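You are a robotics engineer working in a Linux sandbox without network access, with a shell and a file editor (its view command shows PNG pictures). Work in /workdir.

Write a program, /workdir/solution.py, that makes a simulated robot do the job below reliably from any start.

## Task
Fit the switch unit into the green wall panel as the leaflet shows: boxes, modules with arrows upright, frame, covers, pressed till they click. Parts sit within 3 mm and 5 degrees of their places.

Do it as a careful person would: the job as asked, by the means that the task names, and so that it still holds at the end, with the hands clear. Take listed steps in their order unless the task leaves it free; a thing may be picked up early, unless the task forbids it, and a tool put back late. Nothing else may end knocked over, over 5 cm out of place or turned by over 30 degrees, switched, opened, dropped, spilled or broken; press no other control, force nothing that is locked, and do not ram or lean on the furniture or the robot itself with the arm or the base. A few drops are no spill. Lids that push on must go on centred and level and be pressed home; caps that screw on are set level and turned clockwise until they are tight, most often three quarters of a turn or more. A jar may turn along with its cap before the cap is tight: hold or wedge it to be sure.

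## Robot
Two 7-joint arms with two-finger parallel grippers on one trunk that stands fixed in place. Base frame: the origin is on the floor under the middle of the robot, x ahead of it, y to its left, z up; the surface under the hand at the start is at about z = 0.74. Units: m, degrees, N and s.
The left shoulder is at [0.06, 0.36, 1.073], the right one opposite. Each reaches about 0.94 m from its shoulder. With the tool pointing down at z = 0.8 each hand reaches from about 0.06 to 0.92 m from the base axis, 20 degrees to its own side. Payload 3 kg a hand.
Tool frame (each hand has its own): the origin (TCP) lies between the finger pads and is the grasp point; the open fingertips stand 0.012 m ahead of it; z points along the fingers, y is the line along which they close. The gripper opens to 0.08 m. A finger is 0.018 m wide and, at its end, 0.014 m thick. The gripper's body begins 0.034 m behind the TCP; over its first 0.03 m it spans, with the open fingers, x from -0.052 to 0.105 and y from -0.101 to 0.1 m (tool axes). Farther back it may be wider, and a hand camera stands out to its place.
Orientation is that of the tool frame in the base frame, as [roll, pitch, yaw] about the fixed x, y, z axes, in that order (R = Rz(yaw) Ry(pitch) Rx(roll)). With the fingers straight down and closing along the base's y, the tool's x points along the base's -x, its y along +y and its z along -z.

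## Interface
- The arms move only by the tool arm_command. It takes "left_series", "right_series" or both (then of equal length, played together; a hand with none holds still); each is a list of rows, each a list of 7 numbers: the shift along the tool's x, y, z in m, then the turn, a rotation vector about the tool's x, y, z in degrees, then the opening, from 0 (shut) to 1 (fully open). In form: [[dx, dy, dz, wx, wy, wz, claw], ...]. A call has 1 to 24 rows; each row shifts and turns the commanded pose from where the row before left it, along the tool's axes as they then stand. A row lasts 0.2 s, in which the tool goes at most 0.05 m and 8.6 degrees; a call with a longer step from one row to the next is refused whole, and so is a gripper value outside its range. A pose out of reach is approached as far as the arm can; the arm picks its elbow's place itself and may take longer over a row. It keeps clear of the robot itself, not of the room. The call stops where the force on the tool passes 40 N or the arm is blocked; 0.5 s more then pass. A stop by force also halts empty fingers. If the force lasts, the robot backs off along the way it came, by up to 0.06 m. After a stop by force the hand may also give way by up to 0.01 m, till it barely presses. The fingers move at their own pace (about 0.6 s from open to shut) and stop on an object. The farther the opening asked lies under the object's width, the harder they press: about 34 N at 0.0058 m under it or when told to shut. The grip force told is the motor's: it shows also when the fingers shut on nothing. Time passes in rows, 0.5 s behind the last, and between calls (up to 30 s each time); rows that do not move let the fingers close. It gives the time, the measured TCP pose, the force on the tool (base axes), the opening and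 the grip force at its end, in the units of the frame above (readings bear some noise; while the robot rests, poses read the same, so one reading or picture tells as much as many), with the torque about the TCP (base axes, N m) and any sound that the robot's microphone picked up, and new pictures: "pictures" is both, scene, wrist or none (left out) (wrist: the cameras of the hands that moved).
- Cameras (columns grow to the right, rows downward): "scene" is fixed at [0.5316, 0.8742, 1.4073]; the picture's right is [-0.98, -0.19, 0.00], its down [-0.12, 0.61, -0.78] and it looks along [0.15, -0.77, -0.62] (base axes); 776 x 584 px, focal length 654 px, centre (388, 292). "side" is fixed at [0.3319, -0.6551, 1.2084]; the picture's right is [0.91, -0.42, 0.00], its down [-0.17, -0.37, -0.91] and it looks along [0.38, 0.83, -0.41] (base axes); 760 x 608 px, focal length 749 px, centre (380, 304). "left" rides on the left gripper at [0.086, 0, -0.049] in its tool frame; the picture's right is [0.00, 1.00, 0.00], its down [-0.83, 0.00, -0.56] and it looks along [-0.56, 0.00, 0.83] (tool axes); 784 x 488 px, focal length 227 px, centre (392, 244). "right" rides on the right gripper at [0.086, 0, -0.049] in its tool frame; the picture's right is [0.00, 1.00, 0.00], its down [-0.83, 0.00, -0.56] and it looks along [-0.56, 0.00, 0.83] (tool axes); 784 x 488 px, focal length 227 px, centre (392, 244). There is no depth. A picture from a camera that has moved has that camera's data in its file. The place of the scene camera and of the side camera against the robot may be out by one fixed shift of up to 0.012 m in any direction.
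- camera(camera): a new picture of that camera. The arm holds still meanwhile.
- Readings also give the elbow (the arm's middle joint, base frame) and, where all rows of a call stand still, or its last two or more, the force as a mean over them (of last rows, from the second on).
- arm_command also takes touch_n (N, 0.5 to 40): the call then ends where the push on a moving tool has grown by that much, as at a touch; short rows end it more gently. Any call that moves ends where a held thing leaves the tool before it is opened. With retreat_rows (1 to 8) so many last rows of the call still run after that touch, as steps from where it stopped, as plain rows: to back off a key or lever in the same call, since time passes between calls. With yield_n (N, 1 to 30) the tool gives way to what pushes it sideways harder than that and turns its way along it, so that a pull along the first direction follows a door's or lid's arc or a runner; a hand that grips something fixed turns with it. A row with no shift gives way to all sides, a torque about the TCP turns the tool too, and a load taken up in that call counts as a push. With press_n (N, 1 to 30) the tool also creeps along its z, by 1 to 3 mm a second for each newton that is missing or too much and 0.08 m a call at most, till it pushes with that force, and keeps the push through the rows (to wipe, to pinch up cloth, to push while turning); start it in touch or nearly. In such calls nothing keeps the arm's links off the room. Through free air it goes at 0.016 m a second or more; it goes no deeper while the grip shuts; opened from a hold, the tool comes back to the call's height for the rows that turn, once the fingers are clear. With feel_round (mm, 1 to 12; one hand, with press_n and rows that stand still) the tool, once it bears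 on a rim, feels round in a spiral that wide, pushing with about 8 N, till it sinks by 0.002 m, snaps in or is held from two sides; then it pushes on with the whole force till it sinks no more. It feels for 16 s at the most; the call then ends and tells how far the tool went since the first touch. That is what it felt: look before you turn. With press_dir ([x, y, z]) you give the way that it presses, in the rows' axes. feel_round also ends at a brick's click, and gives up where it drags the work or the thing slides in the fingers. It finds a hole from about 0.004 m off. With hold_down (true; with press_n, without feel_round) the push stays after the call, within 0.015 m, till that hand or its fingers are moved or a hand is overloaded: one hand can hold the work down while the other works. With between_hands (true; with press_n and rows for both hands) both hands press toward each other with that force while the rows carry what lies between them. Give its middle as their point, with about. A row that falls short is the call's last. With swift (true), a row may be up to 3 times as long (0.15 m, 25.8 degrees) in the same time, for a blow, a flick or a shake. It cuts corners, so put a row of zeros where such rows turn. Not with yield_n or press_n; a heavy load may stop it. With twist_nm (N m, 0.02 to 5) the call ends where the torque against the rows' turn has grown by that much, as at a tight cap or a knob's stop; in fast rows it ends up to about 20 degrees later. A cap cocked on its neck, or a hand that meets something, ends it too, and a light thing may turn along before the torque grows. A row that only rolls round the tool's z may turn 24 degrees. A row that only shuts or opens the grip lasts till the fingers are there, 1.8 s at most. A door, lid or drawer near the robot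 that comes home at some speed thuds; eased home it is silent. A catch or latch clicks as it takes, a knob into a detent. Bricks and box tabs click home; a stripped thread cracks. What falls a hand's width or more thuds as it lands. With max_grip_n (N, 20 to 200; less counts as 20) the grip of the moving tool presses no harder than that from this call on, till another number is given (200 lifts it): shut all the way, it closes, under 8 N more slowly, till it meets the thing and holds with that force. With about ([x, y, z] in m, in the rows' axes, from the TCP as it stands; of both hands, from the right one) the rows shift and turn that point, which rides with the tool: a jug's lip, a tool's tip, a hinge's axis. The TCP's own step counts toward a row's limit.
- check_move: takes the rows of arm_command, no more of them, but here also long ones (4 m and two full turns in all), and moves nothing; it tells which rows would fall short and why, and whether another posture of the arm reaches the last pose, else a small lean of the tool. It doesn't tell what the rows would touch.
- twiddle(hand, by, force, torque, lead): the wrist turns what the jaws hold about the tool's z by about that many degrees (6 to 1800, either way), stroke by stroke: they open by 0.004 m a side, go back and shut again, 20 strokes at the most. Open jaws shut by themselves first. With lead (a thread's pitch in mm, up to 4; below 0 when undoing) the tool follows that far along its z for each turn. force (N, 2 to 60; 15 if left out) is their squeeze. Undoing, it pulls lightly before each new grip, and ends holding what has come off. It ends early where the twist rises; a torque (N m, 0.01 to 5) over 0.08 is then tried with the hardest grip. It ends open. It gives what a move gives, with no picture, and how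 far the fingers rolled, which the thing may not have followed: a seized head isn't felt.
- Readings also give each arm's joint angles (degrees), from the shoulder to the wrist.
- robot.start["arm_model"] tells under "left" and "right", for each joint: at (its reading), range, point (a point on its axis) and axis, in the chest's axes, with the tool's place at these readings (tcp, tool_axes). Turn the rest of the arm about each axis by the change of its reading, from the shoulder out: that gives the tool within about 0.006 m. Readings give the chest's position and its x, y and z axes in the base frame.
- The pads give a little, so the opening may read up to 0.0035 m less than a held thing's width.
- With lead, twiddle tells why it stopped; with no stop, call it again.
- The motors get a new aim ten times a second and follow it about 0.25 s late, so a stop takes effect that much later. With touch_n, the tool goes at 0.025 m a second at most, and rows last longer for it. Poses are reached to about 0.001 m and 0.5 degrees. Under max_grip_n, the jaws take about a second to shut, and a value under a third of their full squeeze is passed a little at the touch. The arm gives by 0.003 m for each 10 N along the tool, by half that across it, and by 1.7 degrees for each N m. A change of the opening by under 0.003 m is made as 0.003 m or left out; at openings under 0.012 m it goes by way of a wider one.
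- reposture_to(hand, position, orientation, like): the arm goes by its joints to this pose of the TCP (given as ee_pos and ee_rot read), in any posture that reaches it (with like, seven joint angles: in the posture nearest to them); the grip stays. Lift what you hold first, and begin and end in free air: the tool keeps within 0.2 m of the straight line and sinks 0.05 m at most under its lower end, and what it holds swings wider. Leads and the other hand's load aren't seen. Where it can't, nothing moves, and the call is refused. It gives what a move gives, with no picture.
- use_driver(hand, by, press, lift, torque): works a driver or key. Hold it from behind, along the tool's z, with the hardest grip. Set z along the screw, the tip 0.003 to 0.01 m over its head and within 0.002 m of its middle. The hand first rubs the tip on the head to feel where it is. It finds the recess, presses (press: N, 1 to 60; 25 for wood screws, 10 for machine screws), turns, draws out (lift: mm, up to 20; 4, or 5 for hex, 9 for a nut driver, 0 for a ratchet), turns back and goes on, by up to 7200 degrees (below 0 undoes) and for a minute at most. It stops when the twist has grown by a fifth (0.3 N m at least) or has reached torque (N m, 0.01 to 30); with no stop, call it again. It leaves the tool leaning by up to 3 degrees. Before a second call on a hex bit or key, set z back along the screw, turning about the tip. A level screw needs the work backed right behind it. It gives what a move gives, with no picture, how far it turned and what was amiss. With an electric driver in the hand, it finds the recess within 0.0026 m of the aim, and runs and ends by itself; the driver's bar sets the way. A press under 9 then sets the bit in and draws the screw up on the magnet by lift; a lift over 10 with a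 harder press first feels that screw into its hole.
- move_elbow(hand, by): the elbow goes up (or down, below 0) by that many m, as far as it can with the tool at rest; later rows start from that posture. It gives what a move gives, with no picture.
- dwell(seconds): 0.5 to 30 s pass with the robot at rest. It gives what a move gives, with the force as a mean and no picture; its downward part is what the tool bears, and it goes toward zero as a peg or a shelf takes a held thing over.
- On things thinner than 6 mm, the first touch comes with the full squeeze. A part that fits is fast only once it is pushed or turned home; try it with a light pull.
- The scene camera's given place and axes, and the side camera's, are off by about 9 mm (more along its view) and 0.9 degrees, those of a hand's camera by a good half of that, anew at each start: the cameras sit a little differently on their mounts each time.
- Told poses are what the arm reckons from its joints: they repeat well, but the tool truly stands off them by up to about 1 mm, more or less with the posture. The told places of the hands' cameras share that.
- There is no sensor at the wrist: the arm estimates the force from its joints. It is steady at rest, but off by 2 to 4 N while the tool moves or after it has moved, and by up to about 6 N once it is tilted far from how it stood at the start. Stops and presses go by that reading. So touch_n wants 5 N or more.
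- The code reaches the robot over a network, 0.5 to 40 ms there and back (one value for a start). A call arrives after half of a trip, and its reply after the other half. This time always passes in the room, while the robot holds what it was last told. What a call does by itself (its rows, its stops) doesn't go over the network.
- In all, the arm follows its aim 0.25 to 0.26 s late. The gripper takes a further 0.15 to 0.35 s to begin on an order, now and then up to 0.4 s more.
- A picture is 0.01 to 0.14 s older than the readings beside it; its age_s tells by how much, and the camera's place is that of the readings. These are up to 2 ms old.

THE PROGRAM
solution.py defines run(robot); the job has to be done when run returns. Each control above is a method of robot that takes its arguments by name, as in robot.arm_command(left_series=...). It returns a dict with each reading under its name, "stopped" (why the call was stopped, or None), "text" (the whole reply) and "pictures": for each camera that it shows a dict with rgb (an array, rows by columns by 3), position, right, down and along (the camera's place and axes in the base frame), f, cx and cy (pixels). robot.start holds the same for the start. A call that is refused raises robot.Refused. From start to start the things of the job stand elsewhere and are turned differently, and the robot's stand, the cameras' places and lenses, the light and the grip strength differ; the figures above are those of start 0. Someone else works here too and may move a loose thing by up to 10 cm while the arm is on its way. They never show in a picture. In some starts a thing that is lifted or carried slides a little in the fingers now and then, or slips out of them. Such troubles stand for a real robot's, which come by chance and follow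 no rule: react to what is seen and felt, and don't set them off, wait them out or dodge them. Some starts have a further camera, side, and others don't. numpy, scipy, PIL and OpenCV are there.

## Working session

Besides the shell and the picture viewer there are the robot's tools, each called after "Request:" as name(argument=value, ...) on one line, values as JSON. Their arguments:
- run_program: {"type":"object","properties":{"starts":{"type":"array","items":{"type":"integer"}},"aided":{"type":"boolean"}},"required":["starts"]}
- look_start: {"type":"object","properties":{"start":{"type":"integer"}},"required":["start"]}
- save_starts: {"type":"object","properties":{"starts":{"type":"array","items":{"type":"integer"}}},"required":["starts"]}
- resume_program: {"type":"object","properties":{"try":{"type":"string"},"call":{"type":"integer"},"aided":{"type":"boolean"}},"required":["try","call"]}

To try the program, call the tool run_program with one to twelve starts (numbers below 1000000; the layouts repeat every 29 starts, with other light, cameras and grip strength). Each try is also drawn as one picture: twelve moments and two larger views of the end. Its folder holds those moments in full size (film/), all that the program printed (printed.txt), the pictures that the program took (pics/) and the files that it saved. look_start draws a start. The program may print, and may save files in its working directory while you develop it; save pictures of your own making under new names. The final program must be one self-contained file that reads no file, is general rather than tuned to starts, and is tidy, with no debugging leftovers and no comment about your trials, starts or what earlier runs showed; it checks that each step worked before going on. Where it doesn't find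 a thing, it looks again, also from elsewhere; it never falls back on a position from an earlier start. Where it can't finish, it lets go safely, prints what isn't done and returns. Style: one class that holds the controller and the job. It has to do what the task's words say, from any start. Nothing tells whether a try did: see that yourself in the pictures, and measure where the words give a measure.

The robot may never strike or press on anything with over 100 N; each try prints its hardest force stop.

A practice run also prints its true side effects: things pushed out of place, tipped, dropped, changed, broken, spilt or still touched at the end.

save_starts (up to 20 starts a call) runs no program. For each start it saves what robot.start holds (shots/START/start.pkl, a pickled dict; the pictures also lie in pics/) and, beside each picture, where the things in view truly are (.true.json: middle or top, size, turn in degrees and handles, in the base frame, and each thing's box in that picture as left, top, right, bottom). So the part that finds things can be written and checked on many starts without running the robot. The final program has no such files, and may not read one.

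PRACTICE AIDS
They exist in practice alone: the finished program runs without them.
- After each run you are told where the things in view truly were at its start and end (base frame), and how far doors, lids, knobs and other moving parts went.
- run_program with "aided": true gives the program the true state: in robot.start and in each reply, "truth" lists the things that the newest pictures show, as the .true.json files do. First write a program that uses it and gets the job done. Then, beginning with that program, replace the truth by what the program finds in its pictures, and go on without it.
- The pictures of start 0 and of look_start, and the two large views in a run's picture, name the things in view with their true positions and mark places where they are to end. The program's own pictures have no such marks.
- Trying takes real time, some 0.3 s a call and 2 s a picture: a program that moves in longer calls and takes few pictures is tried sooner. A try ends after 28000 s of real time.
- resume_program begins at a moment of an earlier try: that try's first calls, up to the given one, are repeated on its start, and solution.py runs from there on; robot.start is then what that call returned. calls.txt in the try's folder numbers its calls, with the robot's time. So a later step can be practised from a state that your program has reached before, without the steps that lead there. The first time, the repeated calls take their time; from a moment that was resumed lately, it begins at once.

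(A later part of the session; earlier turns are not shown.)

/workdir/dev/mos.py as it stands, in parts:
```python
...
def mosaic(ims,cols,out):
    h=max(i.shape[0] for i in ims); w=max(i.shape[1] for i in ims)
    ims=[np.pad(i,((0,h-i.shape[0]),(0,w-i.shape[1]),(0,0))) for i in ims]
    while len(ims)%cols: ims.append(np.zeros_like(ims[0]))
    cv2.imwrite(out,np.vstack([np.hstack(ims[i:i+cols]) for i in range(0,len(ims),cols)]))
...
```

View /workdir/view/a.png

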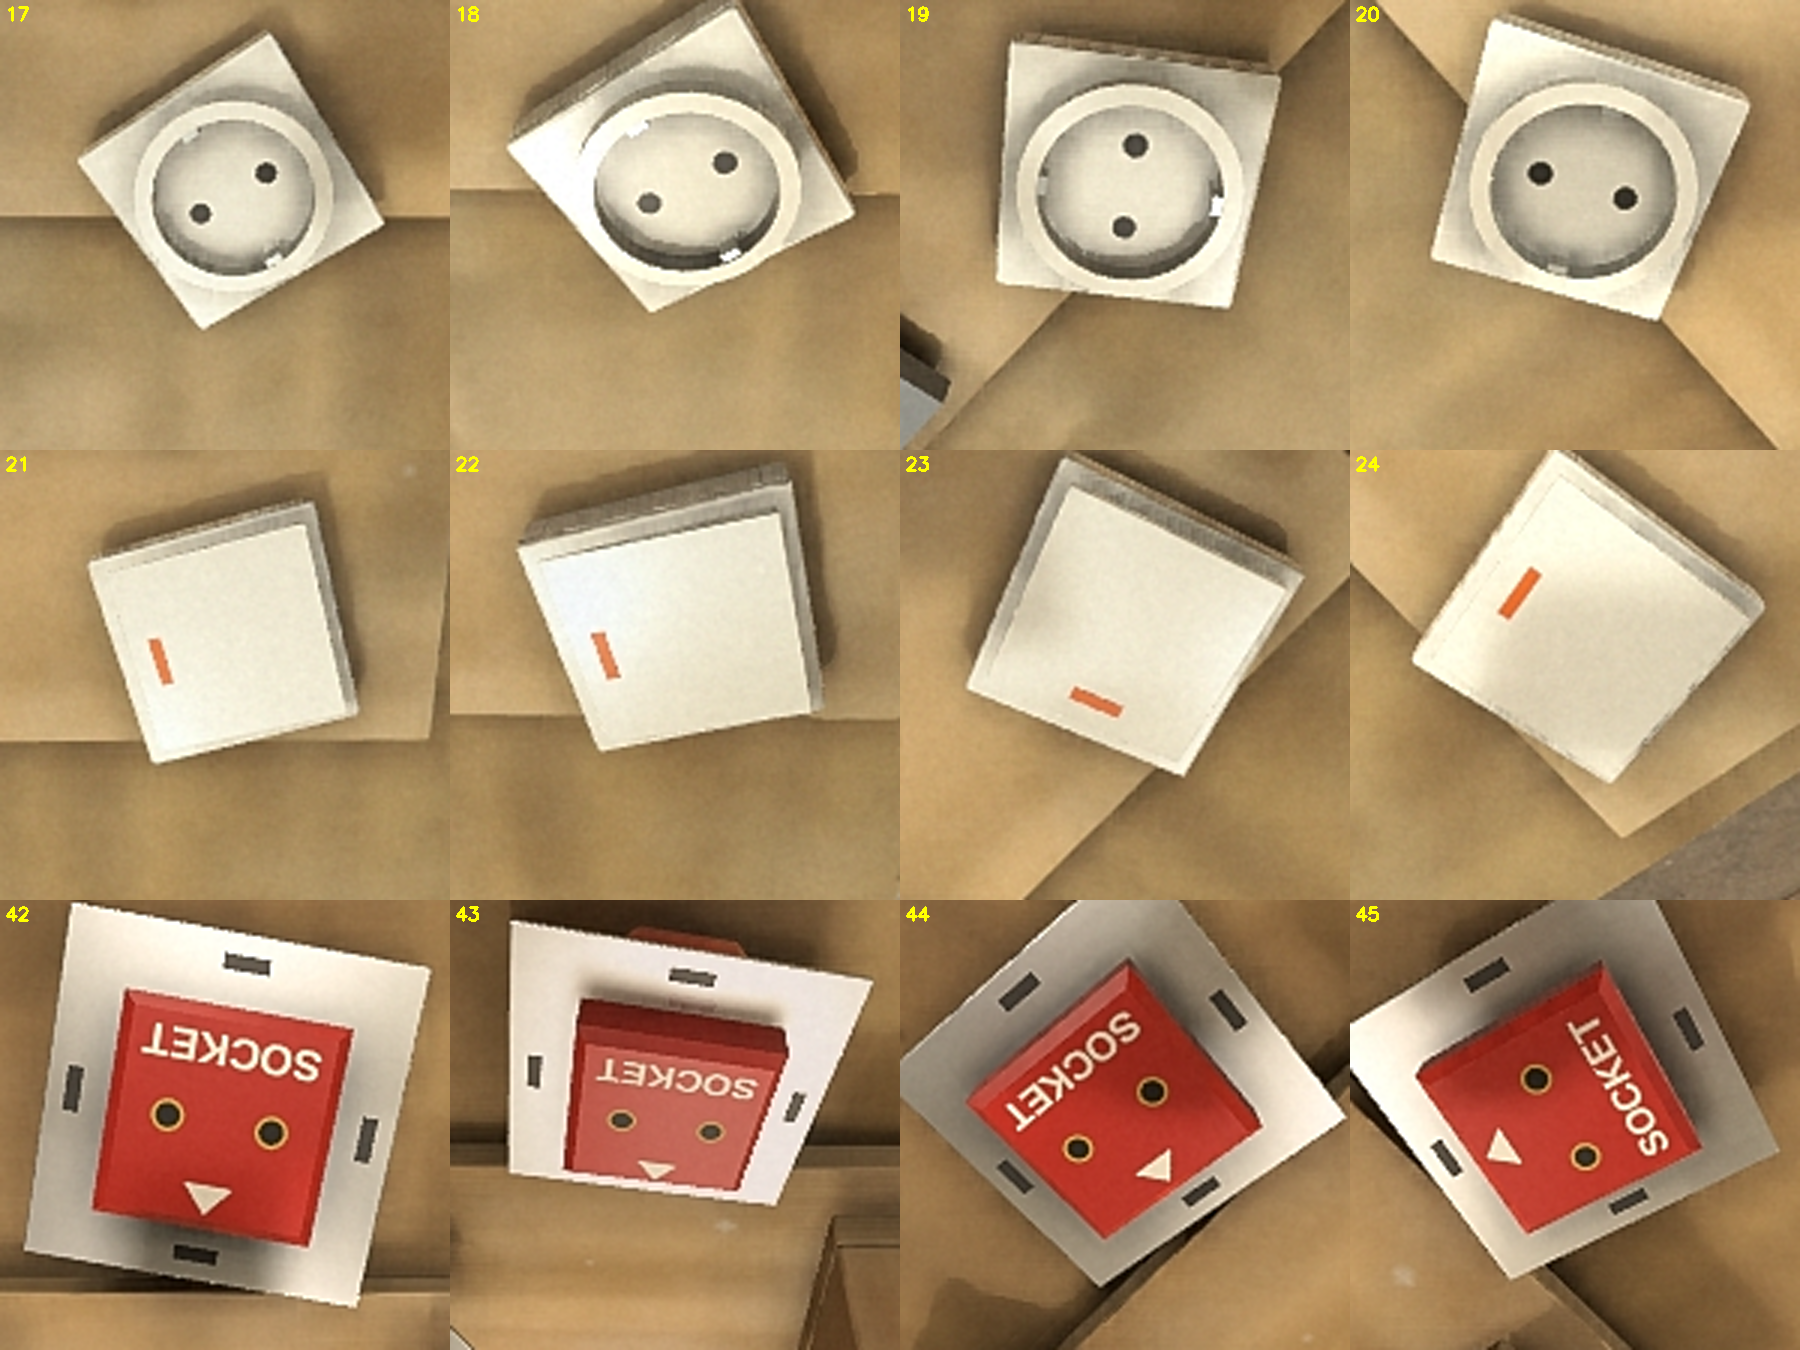

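View /workdir/view/b.png

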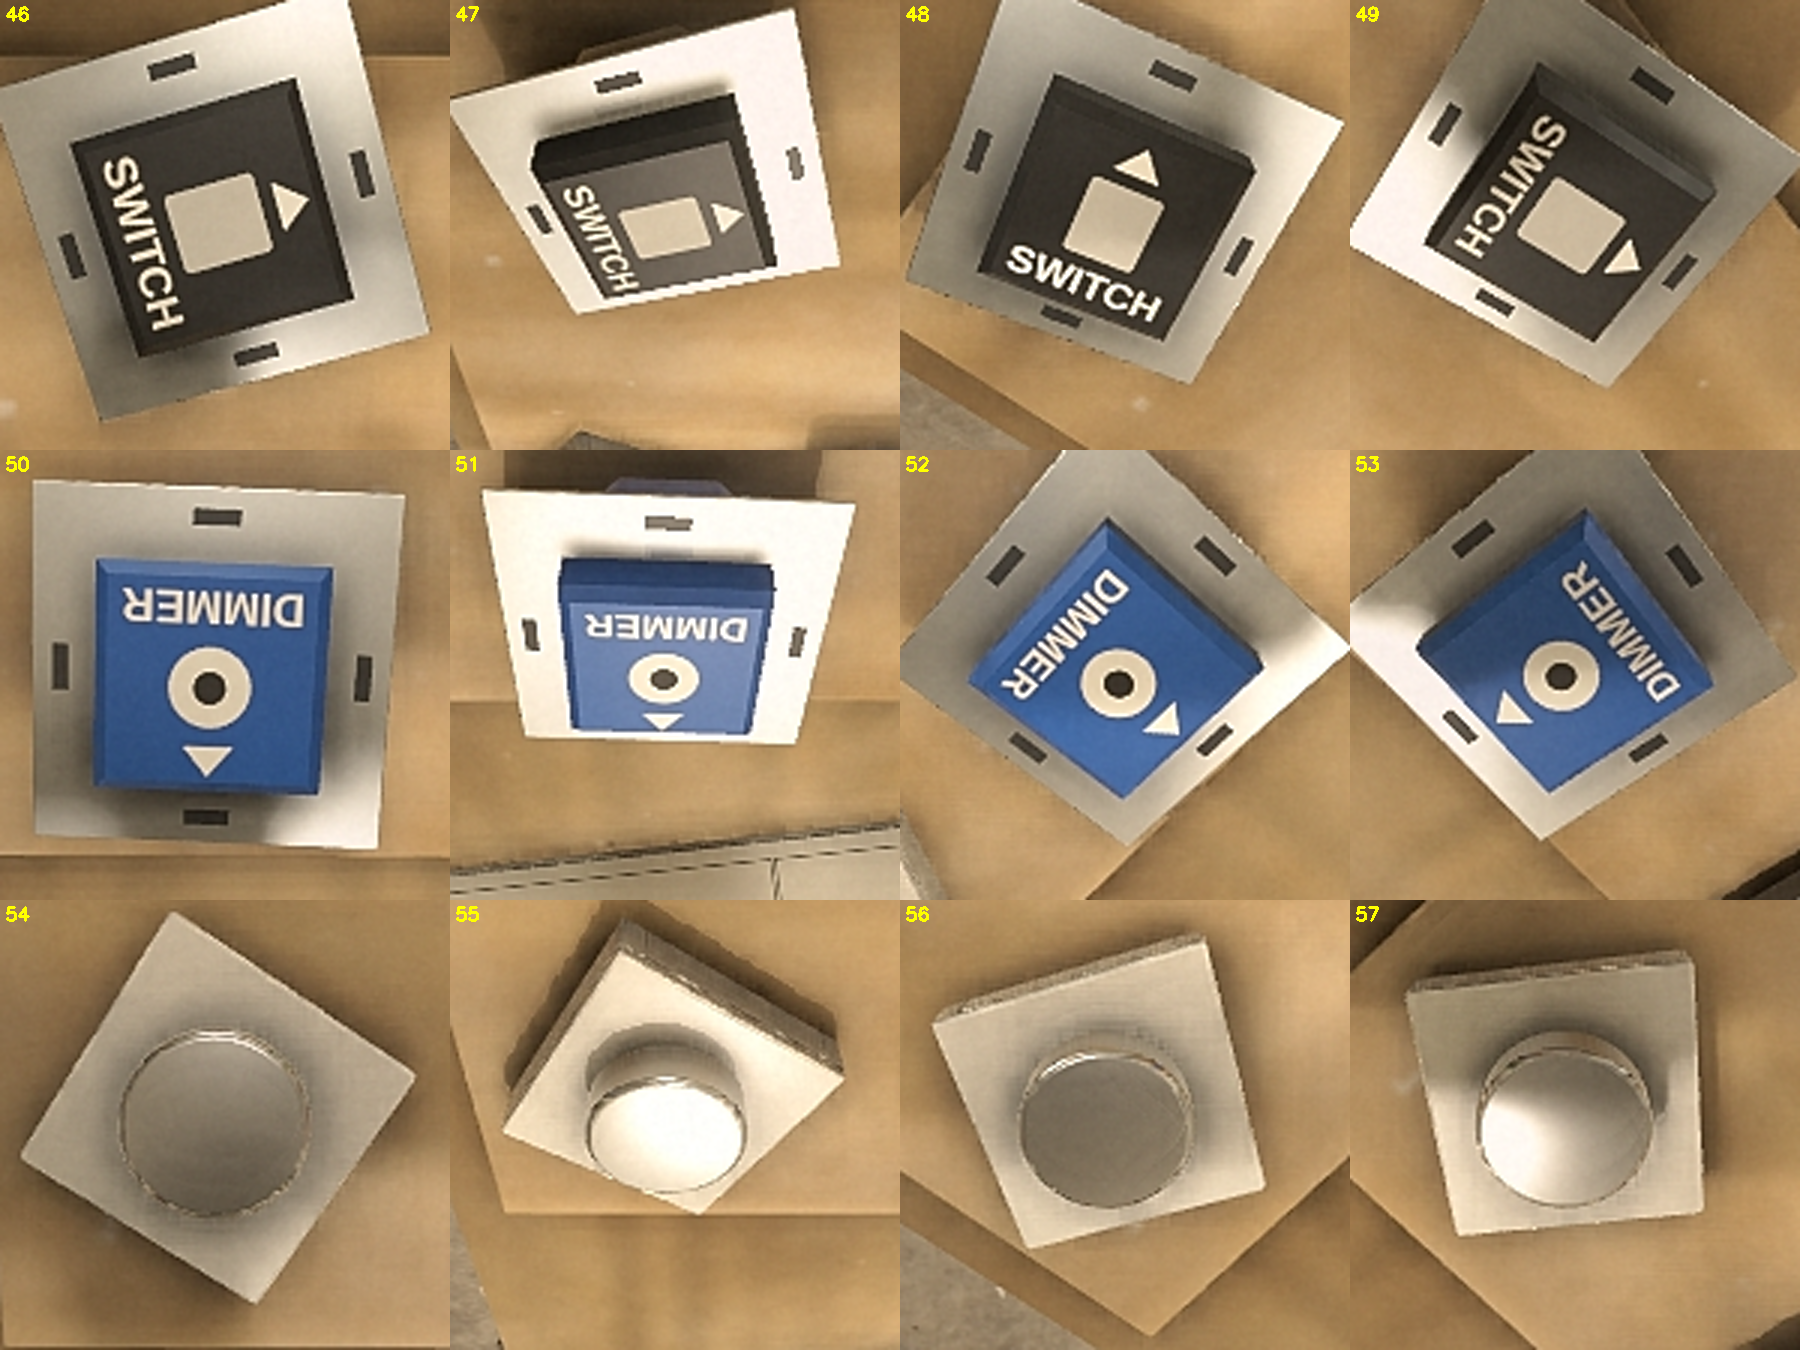

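```bash
cd /workdir; cat > dev/vis0.py <<'E'
import numpy as np, cv2, pickle
from scipy.spatial.transform import Rotation as Rot
from scipy.optimize import least_squares
def T(p=(0,0,0),R=None):
    M=np.eye(4); M[:3,3]=p
    if R is not None: M[:3,:3]=R
    return M
def twist(v): return T(v[:3],Rot.from_rotvec(v[3:6]).as_matrix())
def Rz(a): return Rot.from_euler('z',a,degrees=True).as_matrix()
def app(M,P): return P@M[:3,:3].T+M[:3,3]
inv=np.linalg.inv
def view(l):
    p=l['pic']; R=np.column_stack([p['right'],p['down'],p['along']]); U,_,V=np.linalg.svd(R)
    h=l['hand']; r=l['read']
    lab=cv2.cvtColor(p['rgb'].astype(np.float32)/255,cv2.COLOR_RGB2Lab)
    return dict(hand=h,cam=T(p['position'],U@V),tool=T(r[h+'_ee_pos'],Rot.from_euler('xyz',r[h+'_ee_rot'],degrees=True).as_matrix()),f=p['f'],c=np.array([p['cx']-.5,p['cy']-.5]),rgb=p['rgb'],lab=p['rgb'].astype(np.float32),op=r[h+'_opening'])
def proj(v,M,P):
    Q=app(M,P); return Q[:,:2]/np.maximum(Q[:,2:],1e-3)*v['f']+v['c']
def rect(a,b,z,c=(0,0),n=12):
    C=np.array([[a,b],[-a,b],[-a,-b],[a,-b]])+c; P=[];D=[]
    for i in range(4):
        t=np.linspace(0,1,n+2)[1:-1,None] if n>2 else np.linspace(.35,.65,n)[:,None]
        p=C[i]*(1-t)+C[(i+1)%4]*t; d=C[(i+1)%4]-C[i]
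        P.append(np.c_[p,np.full(n,z)]); D.append(np.tile([*d/np.linalg.norm(d),0],(n,1)))
    return np.c_[np.vstack(P),np.vstack(D)]
def circ(r,z,c=(0,0),n=32):
    a=(np.arange(n)+.5)*2*np.pi/n
    return np.c_[c[0]+r*np.cos(a),c[1]+r*np.sin(a),np.full(n,z),-np.sin(a),np.cos(a),np.zeros(n)]
def cuboid(lo,hi):
    return np.r_[np.c_[np.eye(3),hi],np.c_[-np.eye(3),-np.array(lo)]]
def frustum(a0,z0,a1,z1,n=4):
    a=np.arange(n)*2*np.pi/n; s=(a0-a1)/(z1-z0); k=np.hypot(1,s)
    return np.r_[np.c_[np.cos(a),np.sin(a),np.full(n,s),np.full(n,a0+s*z0)]/k,[[0,0,1,z1],[0,0,-1,-z0]]]
def hidden(P,eye,solids,eps=1e-4):
    out=np.zeros(len(P),bool); D=eye-P
    for S in solids:
        num=S[:,3]-eps-P@S[:,:3].T; den=D@S[:,:3].T
        t=num/np.where(abs(den)<1e-12,1e-12,den)
        lo=np.where(den<0,t,0).max(1).clip(0); hi=np.where(den>=0,t,1).min(1)
        out|=lo<hi
    return out
def fingers(op):
    return [cuboid([-.012,min(s*(op/2-.002),s*(op/2+.03)),-.06],[.013,max(s*(op/2-.002),s*(op/2+.03)),.014]) for s in(1,-1)]+[cuboid([-.03,-.11,-.1],[.025,.11,-.03])]
def measure(v,M,E,reach):
    uv=proj(v,M,E[:,:3]); t=proj(v,M,E[:,:3]+1e-4*E[:,3:6])-uv; t/=np.linalg.norm(t,axis=1)[:,None]+1e-12
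    n=np.c_[t[:,1],-t[:,0]]
    s=np.arange(-reach-1,reach+1.01,.25)
    prof=0
    for o in(-1,0,1):
        g=(uv[:,None]+o*.7*t[:,None]+s[None,:,None]*n[:,None]).astype(np.float32)
        prof=prof+cv2.remap(v['lab'],g[...,0],g[...,1],cv2.INTER_CUBIC)/3
    G=np.linalg.norm(prof[:,6:]-prof[:,:-6],axis=2); s=s[3:-3]
    pk=np.zeros_like(G); pk[:,1:-1]=(G[:,1:-1]>=G[:,2:])&(G[:,1:-1]>G[:,:-2])
    k=np.argmax(pk*np.sqrt(G)*np.exp(-.5*(s/(reach*.7))**2),1).clip(1,len(s)-2); i=np.arange(len(k))
    a,b,c=G[i,k-1],G[i,k],G[i,k+1]
    d=s[k]+.25*np.clip(.5*(a-c)/np.minimum(a-2*b+c,-1e-6),-1,1)
    H,W=v['lab'].shape[:2]
    w=pk[i,k]*np.clip((b-6)/25,0,1)*(uv[:,0]>4)&0 if 0 else pk[i,k]*np.clip((b-6)/25,0,1)*((uv>4)&(uv<[W-5,H-5])).all(1)
    return uv+d[:,None]*n,n,w
def solve(views,x0,build,reaches=(8,5,3,2,2,1.5),prior=None,verbose=True):
    """build(x,j)->(cam,pose,edges,solids)"""
    x=np.array(x0,float)
    for reach in reaches:
        obs=[]
        for j,v in enumerate(views):
            cam,pose,E,S=build(x,j); M=inv(cam)@pose
            vis=~hidden(E[:,:3],inv(M)[:3,3],S)&(app(M,E[:,:3])[:,2]>.02)
            if v.get('mask',True):
                Mt=inv(v['tool'])@pose; vis&=~hidden(app(Mt,E[:,:3]),(inv(v['tool'])@cam)[:3,3],fingers(v['op']))
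            q,n,w=measure(v,M,E,reach); obs.append((q,n,w*vis))
        def res(x):
            r=[]
            for j,v in enumerate(views):
                cam,pose,E,S=build(x,j); q,n,w=obs[j]
                r.append(((proj(v,inv(cam)@pose,E[:,:3])-q)*n).sum(1)*w)
            if prior: r.append(prior(x))
            return np.concatenate(r)
        o=least_squares(res,x,loss='cauchy',f_scale=reach*.25,x_scale=1e-3,diff_step=None,max_nfev=8); x=o.x
    r=res(x); w=np.concatenate([o[2] for o in obs]); r=r[:len(w)][w>.5]
    if verbose: print('n',len(r),'median',np.median(abs(r)).round(3),'rms',np.sqrt(np.mean(r**2)).round(3))
    return x,obs
def draw(v,cam,pose,E,w=None,zoom=4,half=None):
    uv=proj(v,inv(cam)@pose,E[:,:3]); lo=np.maximum(uv.min(0)-12,0).astype(int); hi=(uv.max(0)+12).astype(int)
    if half: c=(lo+hi)//2; lo=np.maximum(c-half,0); hi=lo+2*half
    im=cv2.resize(v['rgb'][lo[1]:hi[1],lo[0]:hi[0],::-1],None,fx=zoom,fy=zoom,interpolation=cv2.INTER_CUBIC)
    for i,p in enumerate((uv-lo+.5)*zoom-.5):
        if w is None or w[i]>0: cv2.circle(im,(int(p[0]*16),int(p[1]*16)),20,(0,255,0) if w is None or w[i]>.5 else (255,0,255),-1,cv2.LINE_AA,4)
    return im
E
cat > dev/m1.py <<'E'
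import sys; sys.path.insert(0,'dev')
from vis0 import *; from mos import *
np.set_printoptions(precision=3,suppress=True,linewidth=160)
L=pickle.load(open('runs/004_start1/log.pkl','rb'))
def panel(d):
    return np.vstack([rect(.06+d[0],.15+d[1],0,n=40)]+[circ(.034+d[2],0,(0,k*(.071+d[3])),48) for k in(-1,0,1)]+[circ(.0035+d[6],0,(a*(.04+d[4]),b*(.13+d[5])),8) for a in(1,-1) for b in(1,-1)])
out={}
for h in('left','right'):
    V=[view(l) for l in L if l['tag']=='panel' and l['hand']==h]
    print('mount',[ (inv(v['tool'])@v['cam'])[:3,3]*1e3 for v in V[:3]], (inv(V[0]['tool'])@V[0]['cam'])[:3,:3])
    P0=T([.55,0,.816])
    def build(x,j): return V[j]['cam']@twist(x[:6]),P0@twist(x[6:12]),panel(x[12:]),[]
    x,obs=solve(V,np.zeros(19),build,(14,10,8,5,3),prior=lambda x:x[12:]*1e6)
    x,obs=solve(V,x,build,(5,5,3,2,2,1.5),prior=lambda x:x[13:14]*1e6)
    print(h,'eye',x[:3]*1e3,np.degrees(x[3:6]),'panel',x[6:9]*1e3,np.degrees(x[9:12]),'dims',x[12:]*1e3)
    out[h]=x
    mosaic([draw(V[j],*build(x,j)[:3],obs[j][2],zoom=3) for j in(1,3)],1,f'view/{h}.png')
    for j in range(len(V)):
        y,_=solve([V[j]],np.zeros(6),lambda y,_:(V[j]['cam']@twist(x[:6]),P0@twist(y),panel(x[12:]),[]),(3,2,1.5),verbose=True)
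        print('  view',j,y[:3]*1e3,np.degrees(y[3:]))
pickle.dump(out,open('dev/cal1.pkl','wb'))
E
python3 dev/m1.py
```

```text
mount [array([ 85.813,  -0.213, -49.75 ]), array([ 85.99 ,   0.014, -49.236]), array([ 86.193,  -0.313, -49.073])] [[-0.    -0.827 -0.562]
 [ 1.     0.    -0.   ]
 [ 0.    -0.562  0.827]]
n 2493 median 0.209 rms 0.572
n 2541 median 0.157 rms 0.25
left eye [-3.329  5.205  8.151] [-0.287  0.497 -0.126] panel [-0.072 -0.584  0.999] [ 0.104  0.019 -0.115] dims [-0.02   0.     0.209  0.08   0.105  3.406  0.25 ]
n 336 median 0.131 rms 0.197
  view 0 [-0.178 -0.898  1.231] [ 0.112  0.107 -0.126]
n 315 median 0.122 rms 0.217
  view 1 [-0.077 -0.555  0.971] [ 0.104  0.006 -0.116]
n 336 median 0.121 rms 0.173
  view 2 [-0.03  -0.688  0.955] [ 0.1    0.059 -0.093]
n 304 median 0.105 rms 0.181
  view 3 [ 0.056 -0.543  1.046] [ 0.127  0.049 -0.12 ]
n 296 median 0.13 rms 0.2
  view 4 [-0.187 -0.713  1.137] [ 0.085  0.037 -0.176]
n 335 median 0.113 rms 0.211
  view 5 [-0.102 -0.543  0.976] [ 0.11   0.01  -0.011]
n 302 median 0.096 rms 0.177
  view 6 [-0.171 -0.394  0.976] [ 0.121 -0.102 -0.211]
n 318 median 0.095 rms 0.19
  view 7 [-0.071 -0.542  0.96 ] [ 0.041 -0.042 -0.084]
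mount [array([ 85.888,   0.98 , -48.854]), array([ 86.234,   0.838, -48.44 ]), array([ 85.707,   0.668, -48.302])] [[ 0.001 -0.826 -0.563]
 [ 1.     0.     0.002]
 [-0.001 -0.563  0.826]]
n 2560 median 0.206 rms 0.616
n 2586 median 0.158 rms 0.292
right eye [2.22  0.344 5.535] [-0.113 -0.151 -0.28 ] panel [-0.178  0.577  0.51 ] [ 0.072 -0.102  0.241] dims [-0.013 -0.     0.206  0.055  0.108  3.344  0.278]
n 336 median 0.113 rms 0.162
  view 0 [-0.224  0.886  0.641] [ 0.025 -0.123  0.281]
n 316 median 0.144 rms 0.224
  view 1 [-0.18   0.481  0.572] [ 0.097 -0.079  0.227]
n 336 median 0.127 rms 0.162
  view 2 [-0.109  0.563  0.118] [ 0.092 -0.025  0.236]
n 306 median 0.102 rms 0.176
  view 3 [-0.183  0.391  0.411] [ 0.095 -0.068  0.199]
n 316 median 0.123 rms 0.194
  view 4 [-0.104  0.719  0.531] [0.094 0.009 0.212]
n 334 median 0.11 rms 0.175
  view 5 [-0.23   0.535  0.55 ] [ 0.072 -0.135  0.259]
n 310 median 0.08 rms 0.151
  view 6 [-0.23   0.734  0.493] [-0.028 -0.077  0.262]
n 336 median 0.123 rms 0.213
  view 7 [-0.013  0.151 -0.037] [0.071 0.101 0.22 ]
```

View /workdir/view/left.png

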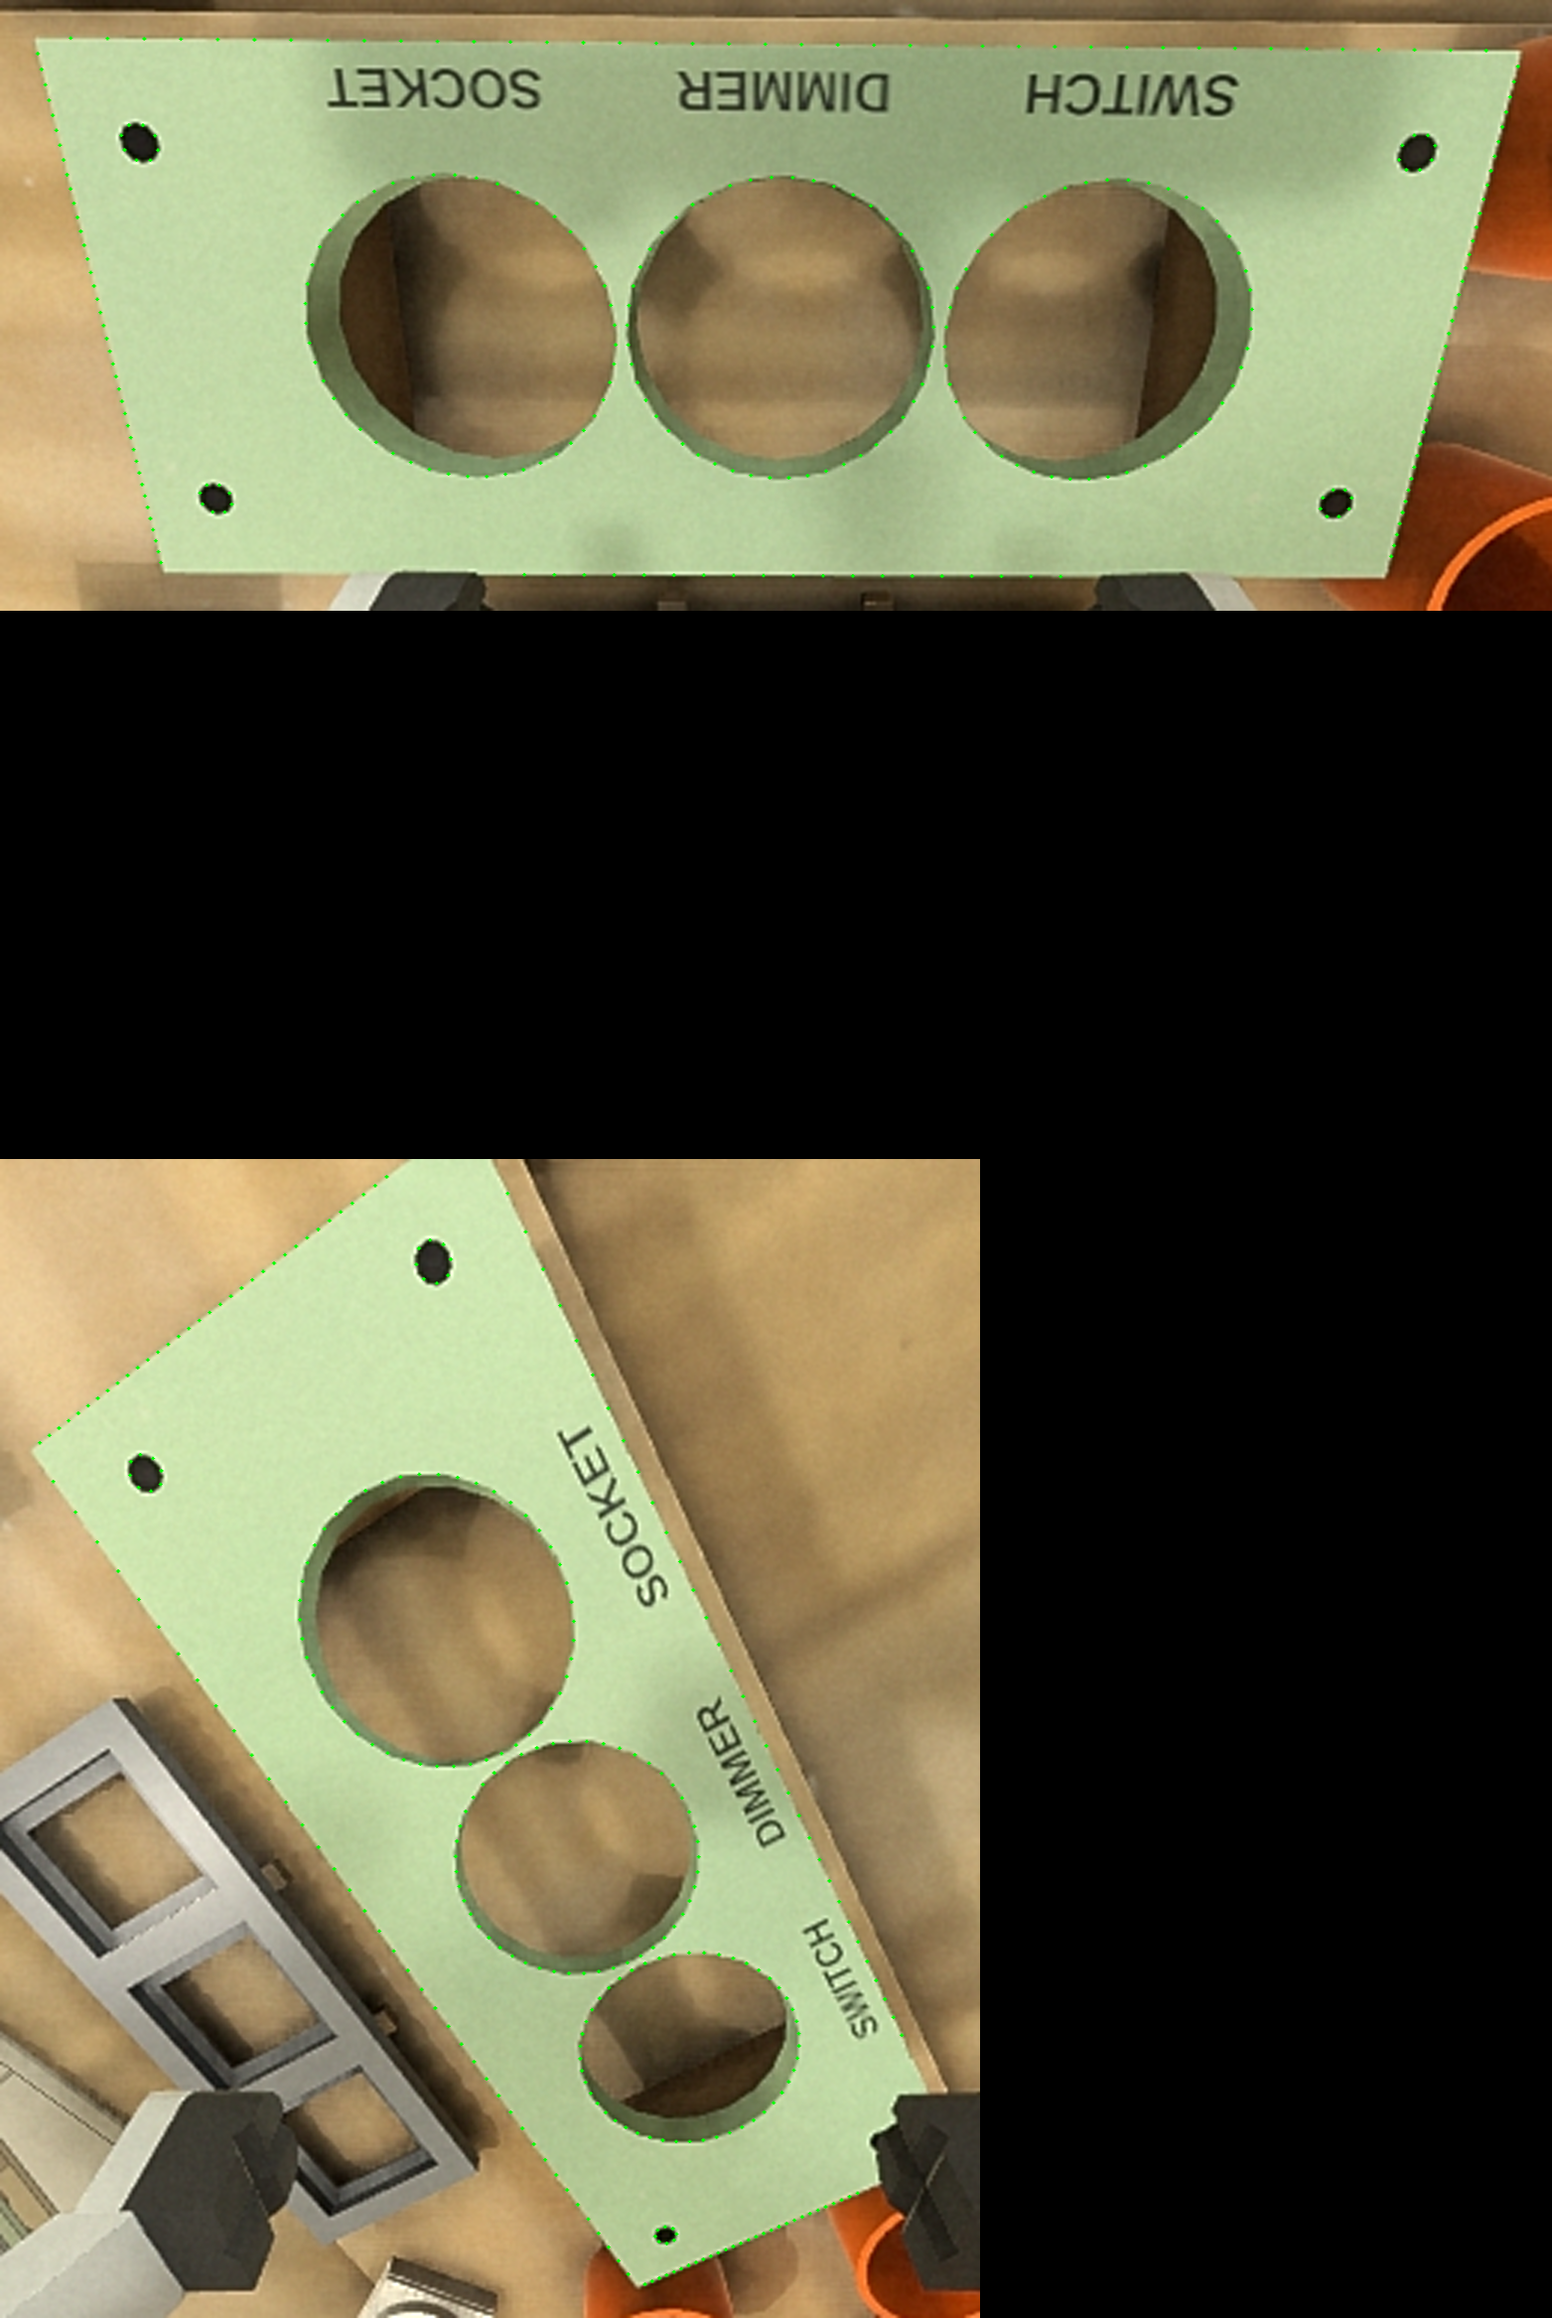

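```bash
cd /workdir; cat > dev/m2.py <<'E'
import sys; sys.path.insert(0,'dev')
from vis0 import *; from mos import *
np.set_printoptions(precision=2,suppress=True,linewidth=160)
L=pickle.load(open('runs/004_start1/log.pkl','rb')); cal=pickle.load(open('dev/cal1.pkl','rb'))
for h in('left','right'):
    A=np.array([(inv(view(l)['tool'])@view(l)['cam'])[:3,3]*1e3 for l in L if l['hand']==h]); print(h,A.mean(0),A.std(0))
    A=[]
    for i in range(20):
        s=pickle.load(open(f'shots/{i}/start.pkl','rb')); v=view(dict(pic=s['pictures'][h],hand=h,read=s)); M=inv(v['tool'])@v['cam']; A.append(np.r_[M[:3,3]*1e3,np.degrees(np.arcsin(M[0,2]))])
    print(np.mean(A,0),np.std(A,0))
def views(tag):
    V=[view(l) for l in L if l['tag']==tag]
    for v in V: v['cam']=v['cam']@twist(cal[v['hand']][:6])
    return V
def ortho(v,pose,z,half=.04,res=.0001):
    g=np.arange(-half,half,res)+res/2; X,Y=np.meshgrid(-g,-g,indexing='ij')
    uv=proj(v,inv(v['cam'])@pose,np.c_[X.ravel(),Y.ravel(),np.full(X.size,z)]).reshape(*X.shape,2).astype(np.float32)
    return cv2.remap(v['rgb'][...,::-1].copy(),uv[...,0],uv[...,1],cv2.INTER_CUBIC)
def module(d):
    d=np.array(d)
    E=[rect(d[0],d[0],0),rect(d[1],d[1],0),rect(d[1],d[1],d[2]),rect(d[3],d[3],d[4])]
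    for s in(1,-1):
        E+=[rect(d[6],d[7],0,(s*d[5],0),2),rect(d[7],d[6],0,(0,s*d[5]),2)]
    return np.vstack(E),[cuboid([-d[1],-d[1],0],[d[1],d[1],d[2]]),frustum(d[1],d[2],d[3],d[4])]
if __name__=='__main__':
  ims=[];orth=[]
  for tag,p,yaw in[('socket',[.426,-.199,.78],-100),('switch',[.503,-.303,.792],16),('dimmer',[.699,-.21,.792],-92)]:
    V=views(tag); d0=np.array([35,22,7,20,11,30,1.5,4.5])*1e-3
    P0=T(np.array(p)-[0,0,.011],Rz(yaw+90))
    def build(x,j): return (V[j]['cam'],P0@twist(x[:6]),*module(d0+x[6:]))
    x,obs=solve(V,np.zeros(14),build,(5,4,3,3,2,2,1.5,1.5))
    print(tag,x[:3]*1e3,np.degrees(x[3:6]),'dims',(d0+x[6:])*1e3)
    ims+=[draw(V[j],*build(x,j)[:3],obs[j][2],zoom=4,half=80) for j in (1,2,3)]
    orth.append(ortho(V[0],build(x,0)[1],(d0+x[6:])[4],.025))
  mosaic(ims,3,'view/a.png'); mosaic(orth,3,'view/b.png')
E
python3 dev/m2.py
```

```text
left [ 85.96  -0.07 -49.38] [0.22 0.19 0.2 ]
[ 86.     0.07 -49.51 -34.2 ] [0.3  0.24 0.15 0.06]
right [ 86.1    0.45 -48.65] [0.48 0.43 0.2 ]
[ 86.03  -0.08 -48.5  -34.21] [0.65 0.66 0.16 0.07]
n 748 median 0.197 rms 0.384
socket [ 0.05  0.56 -1.5 ] [-0.02 -0.07  0.1 ] dims [35.28 21.23  9.03 21.21  9.05 29.84  1.51  4.53]
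n 730 median 0.167 rms 0.362
switch [ 0.45 -0.27 -1.29] [-0.23 -0.17  0.37] dims [35.15 21.15  9.12 21.18  9.08 29.8   1.5   4.53]
n 734 median 0.28 rms 0.422
dimmer [-0.02  0.43 -1.38] [ 0.04 -0.02 -0.04] dims [35.27 21.23  9.08 18.81 13.6  29.84  1.49  4.57]
```

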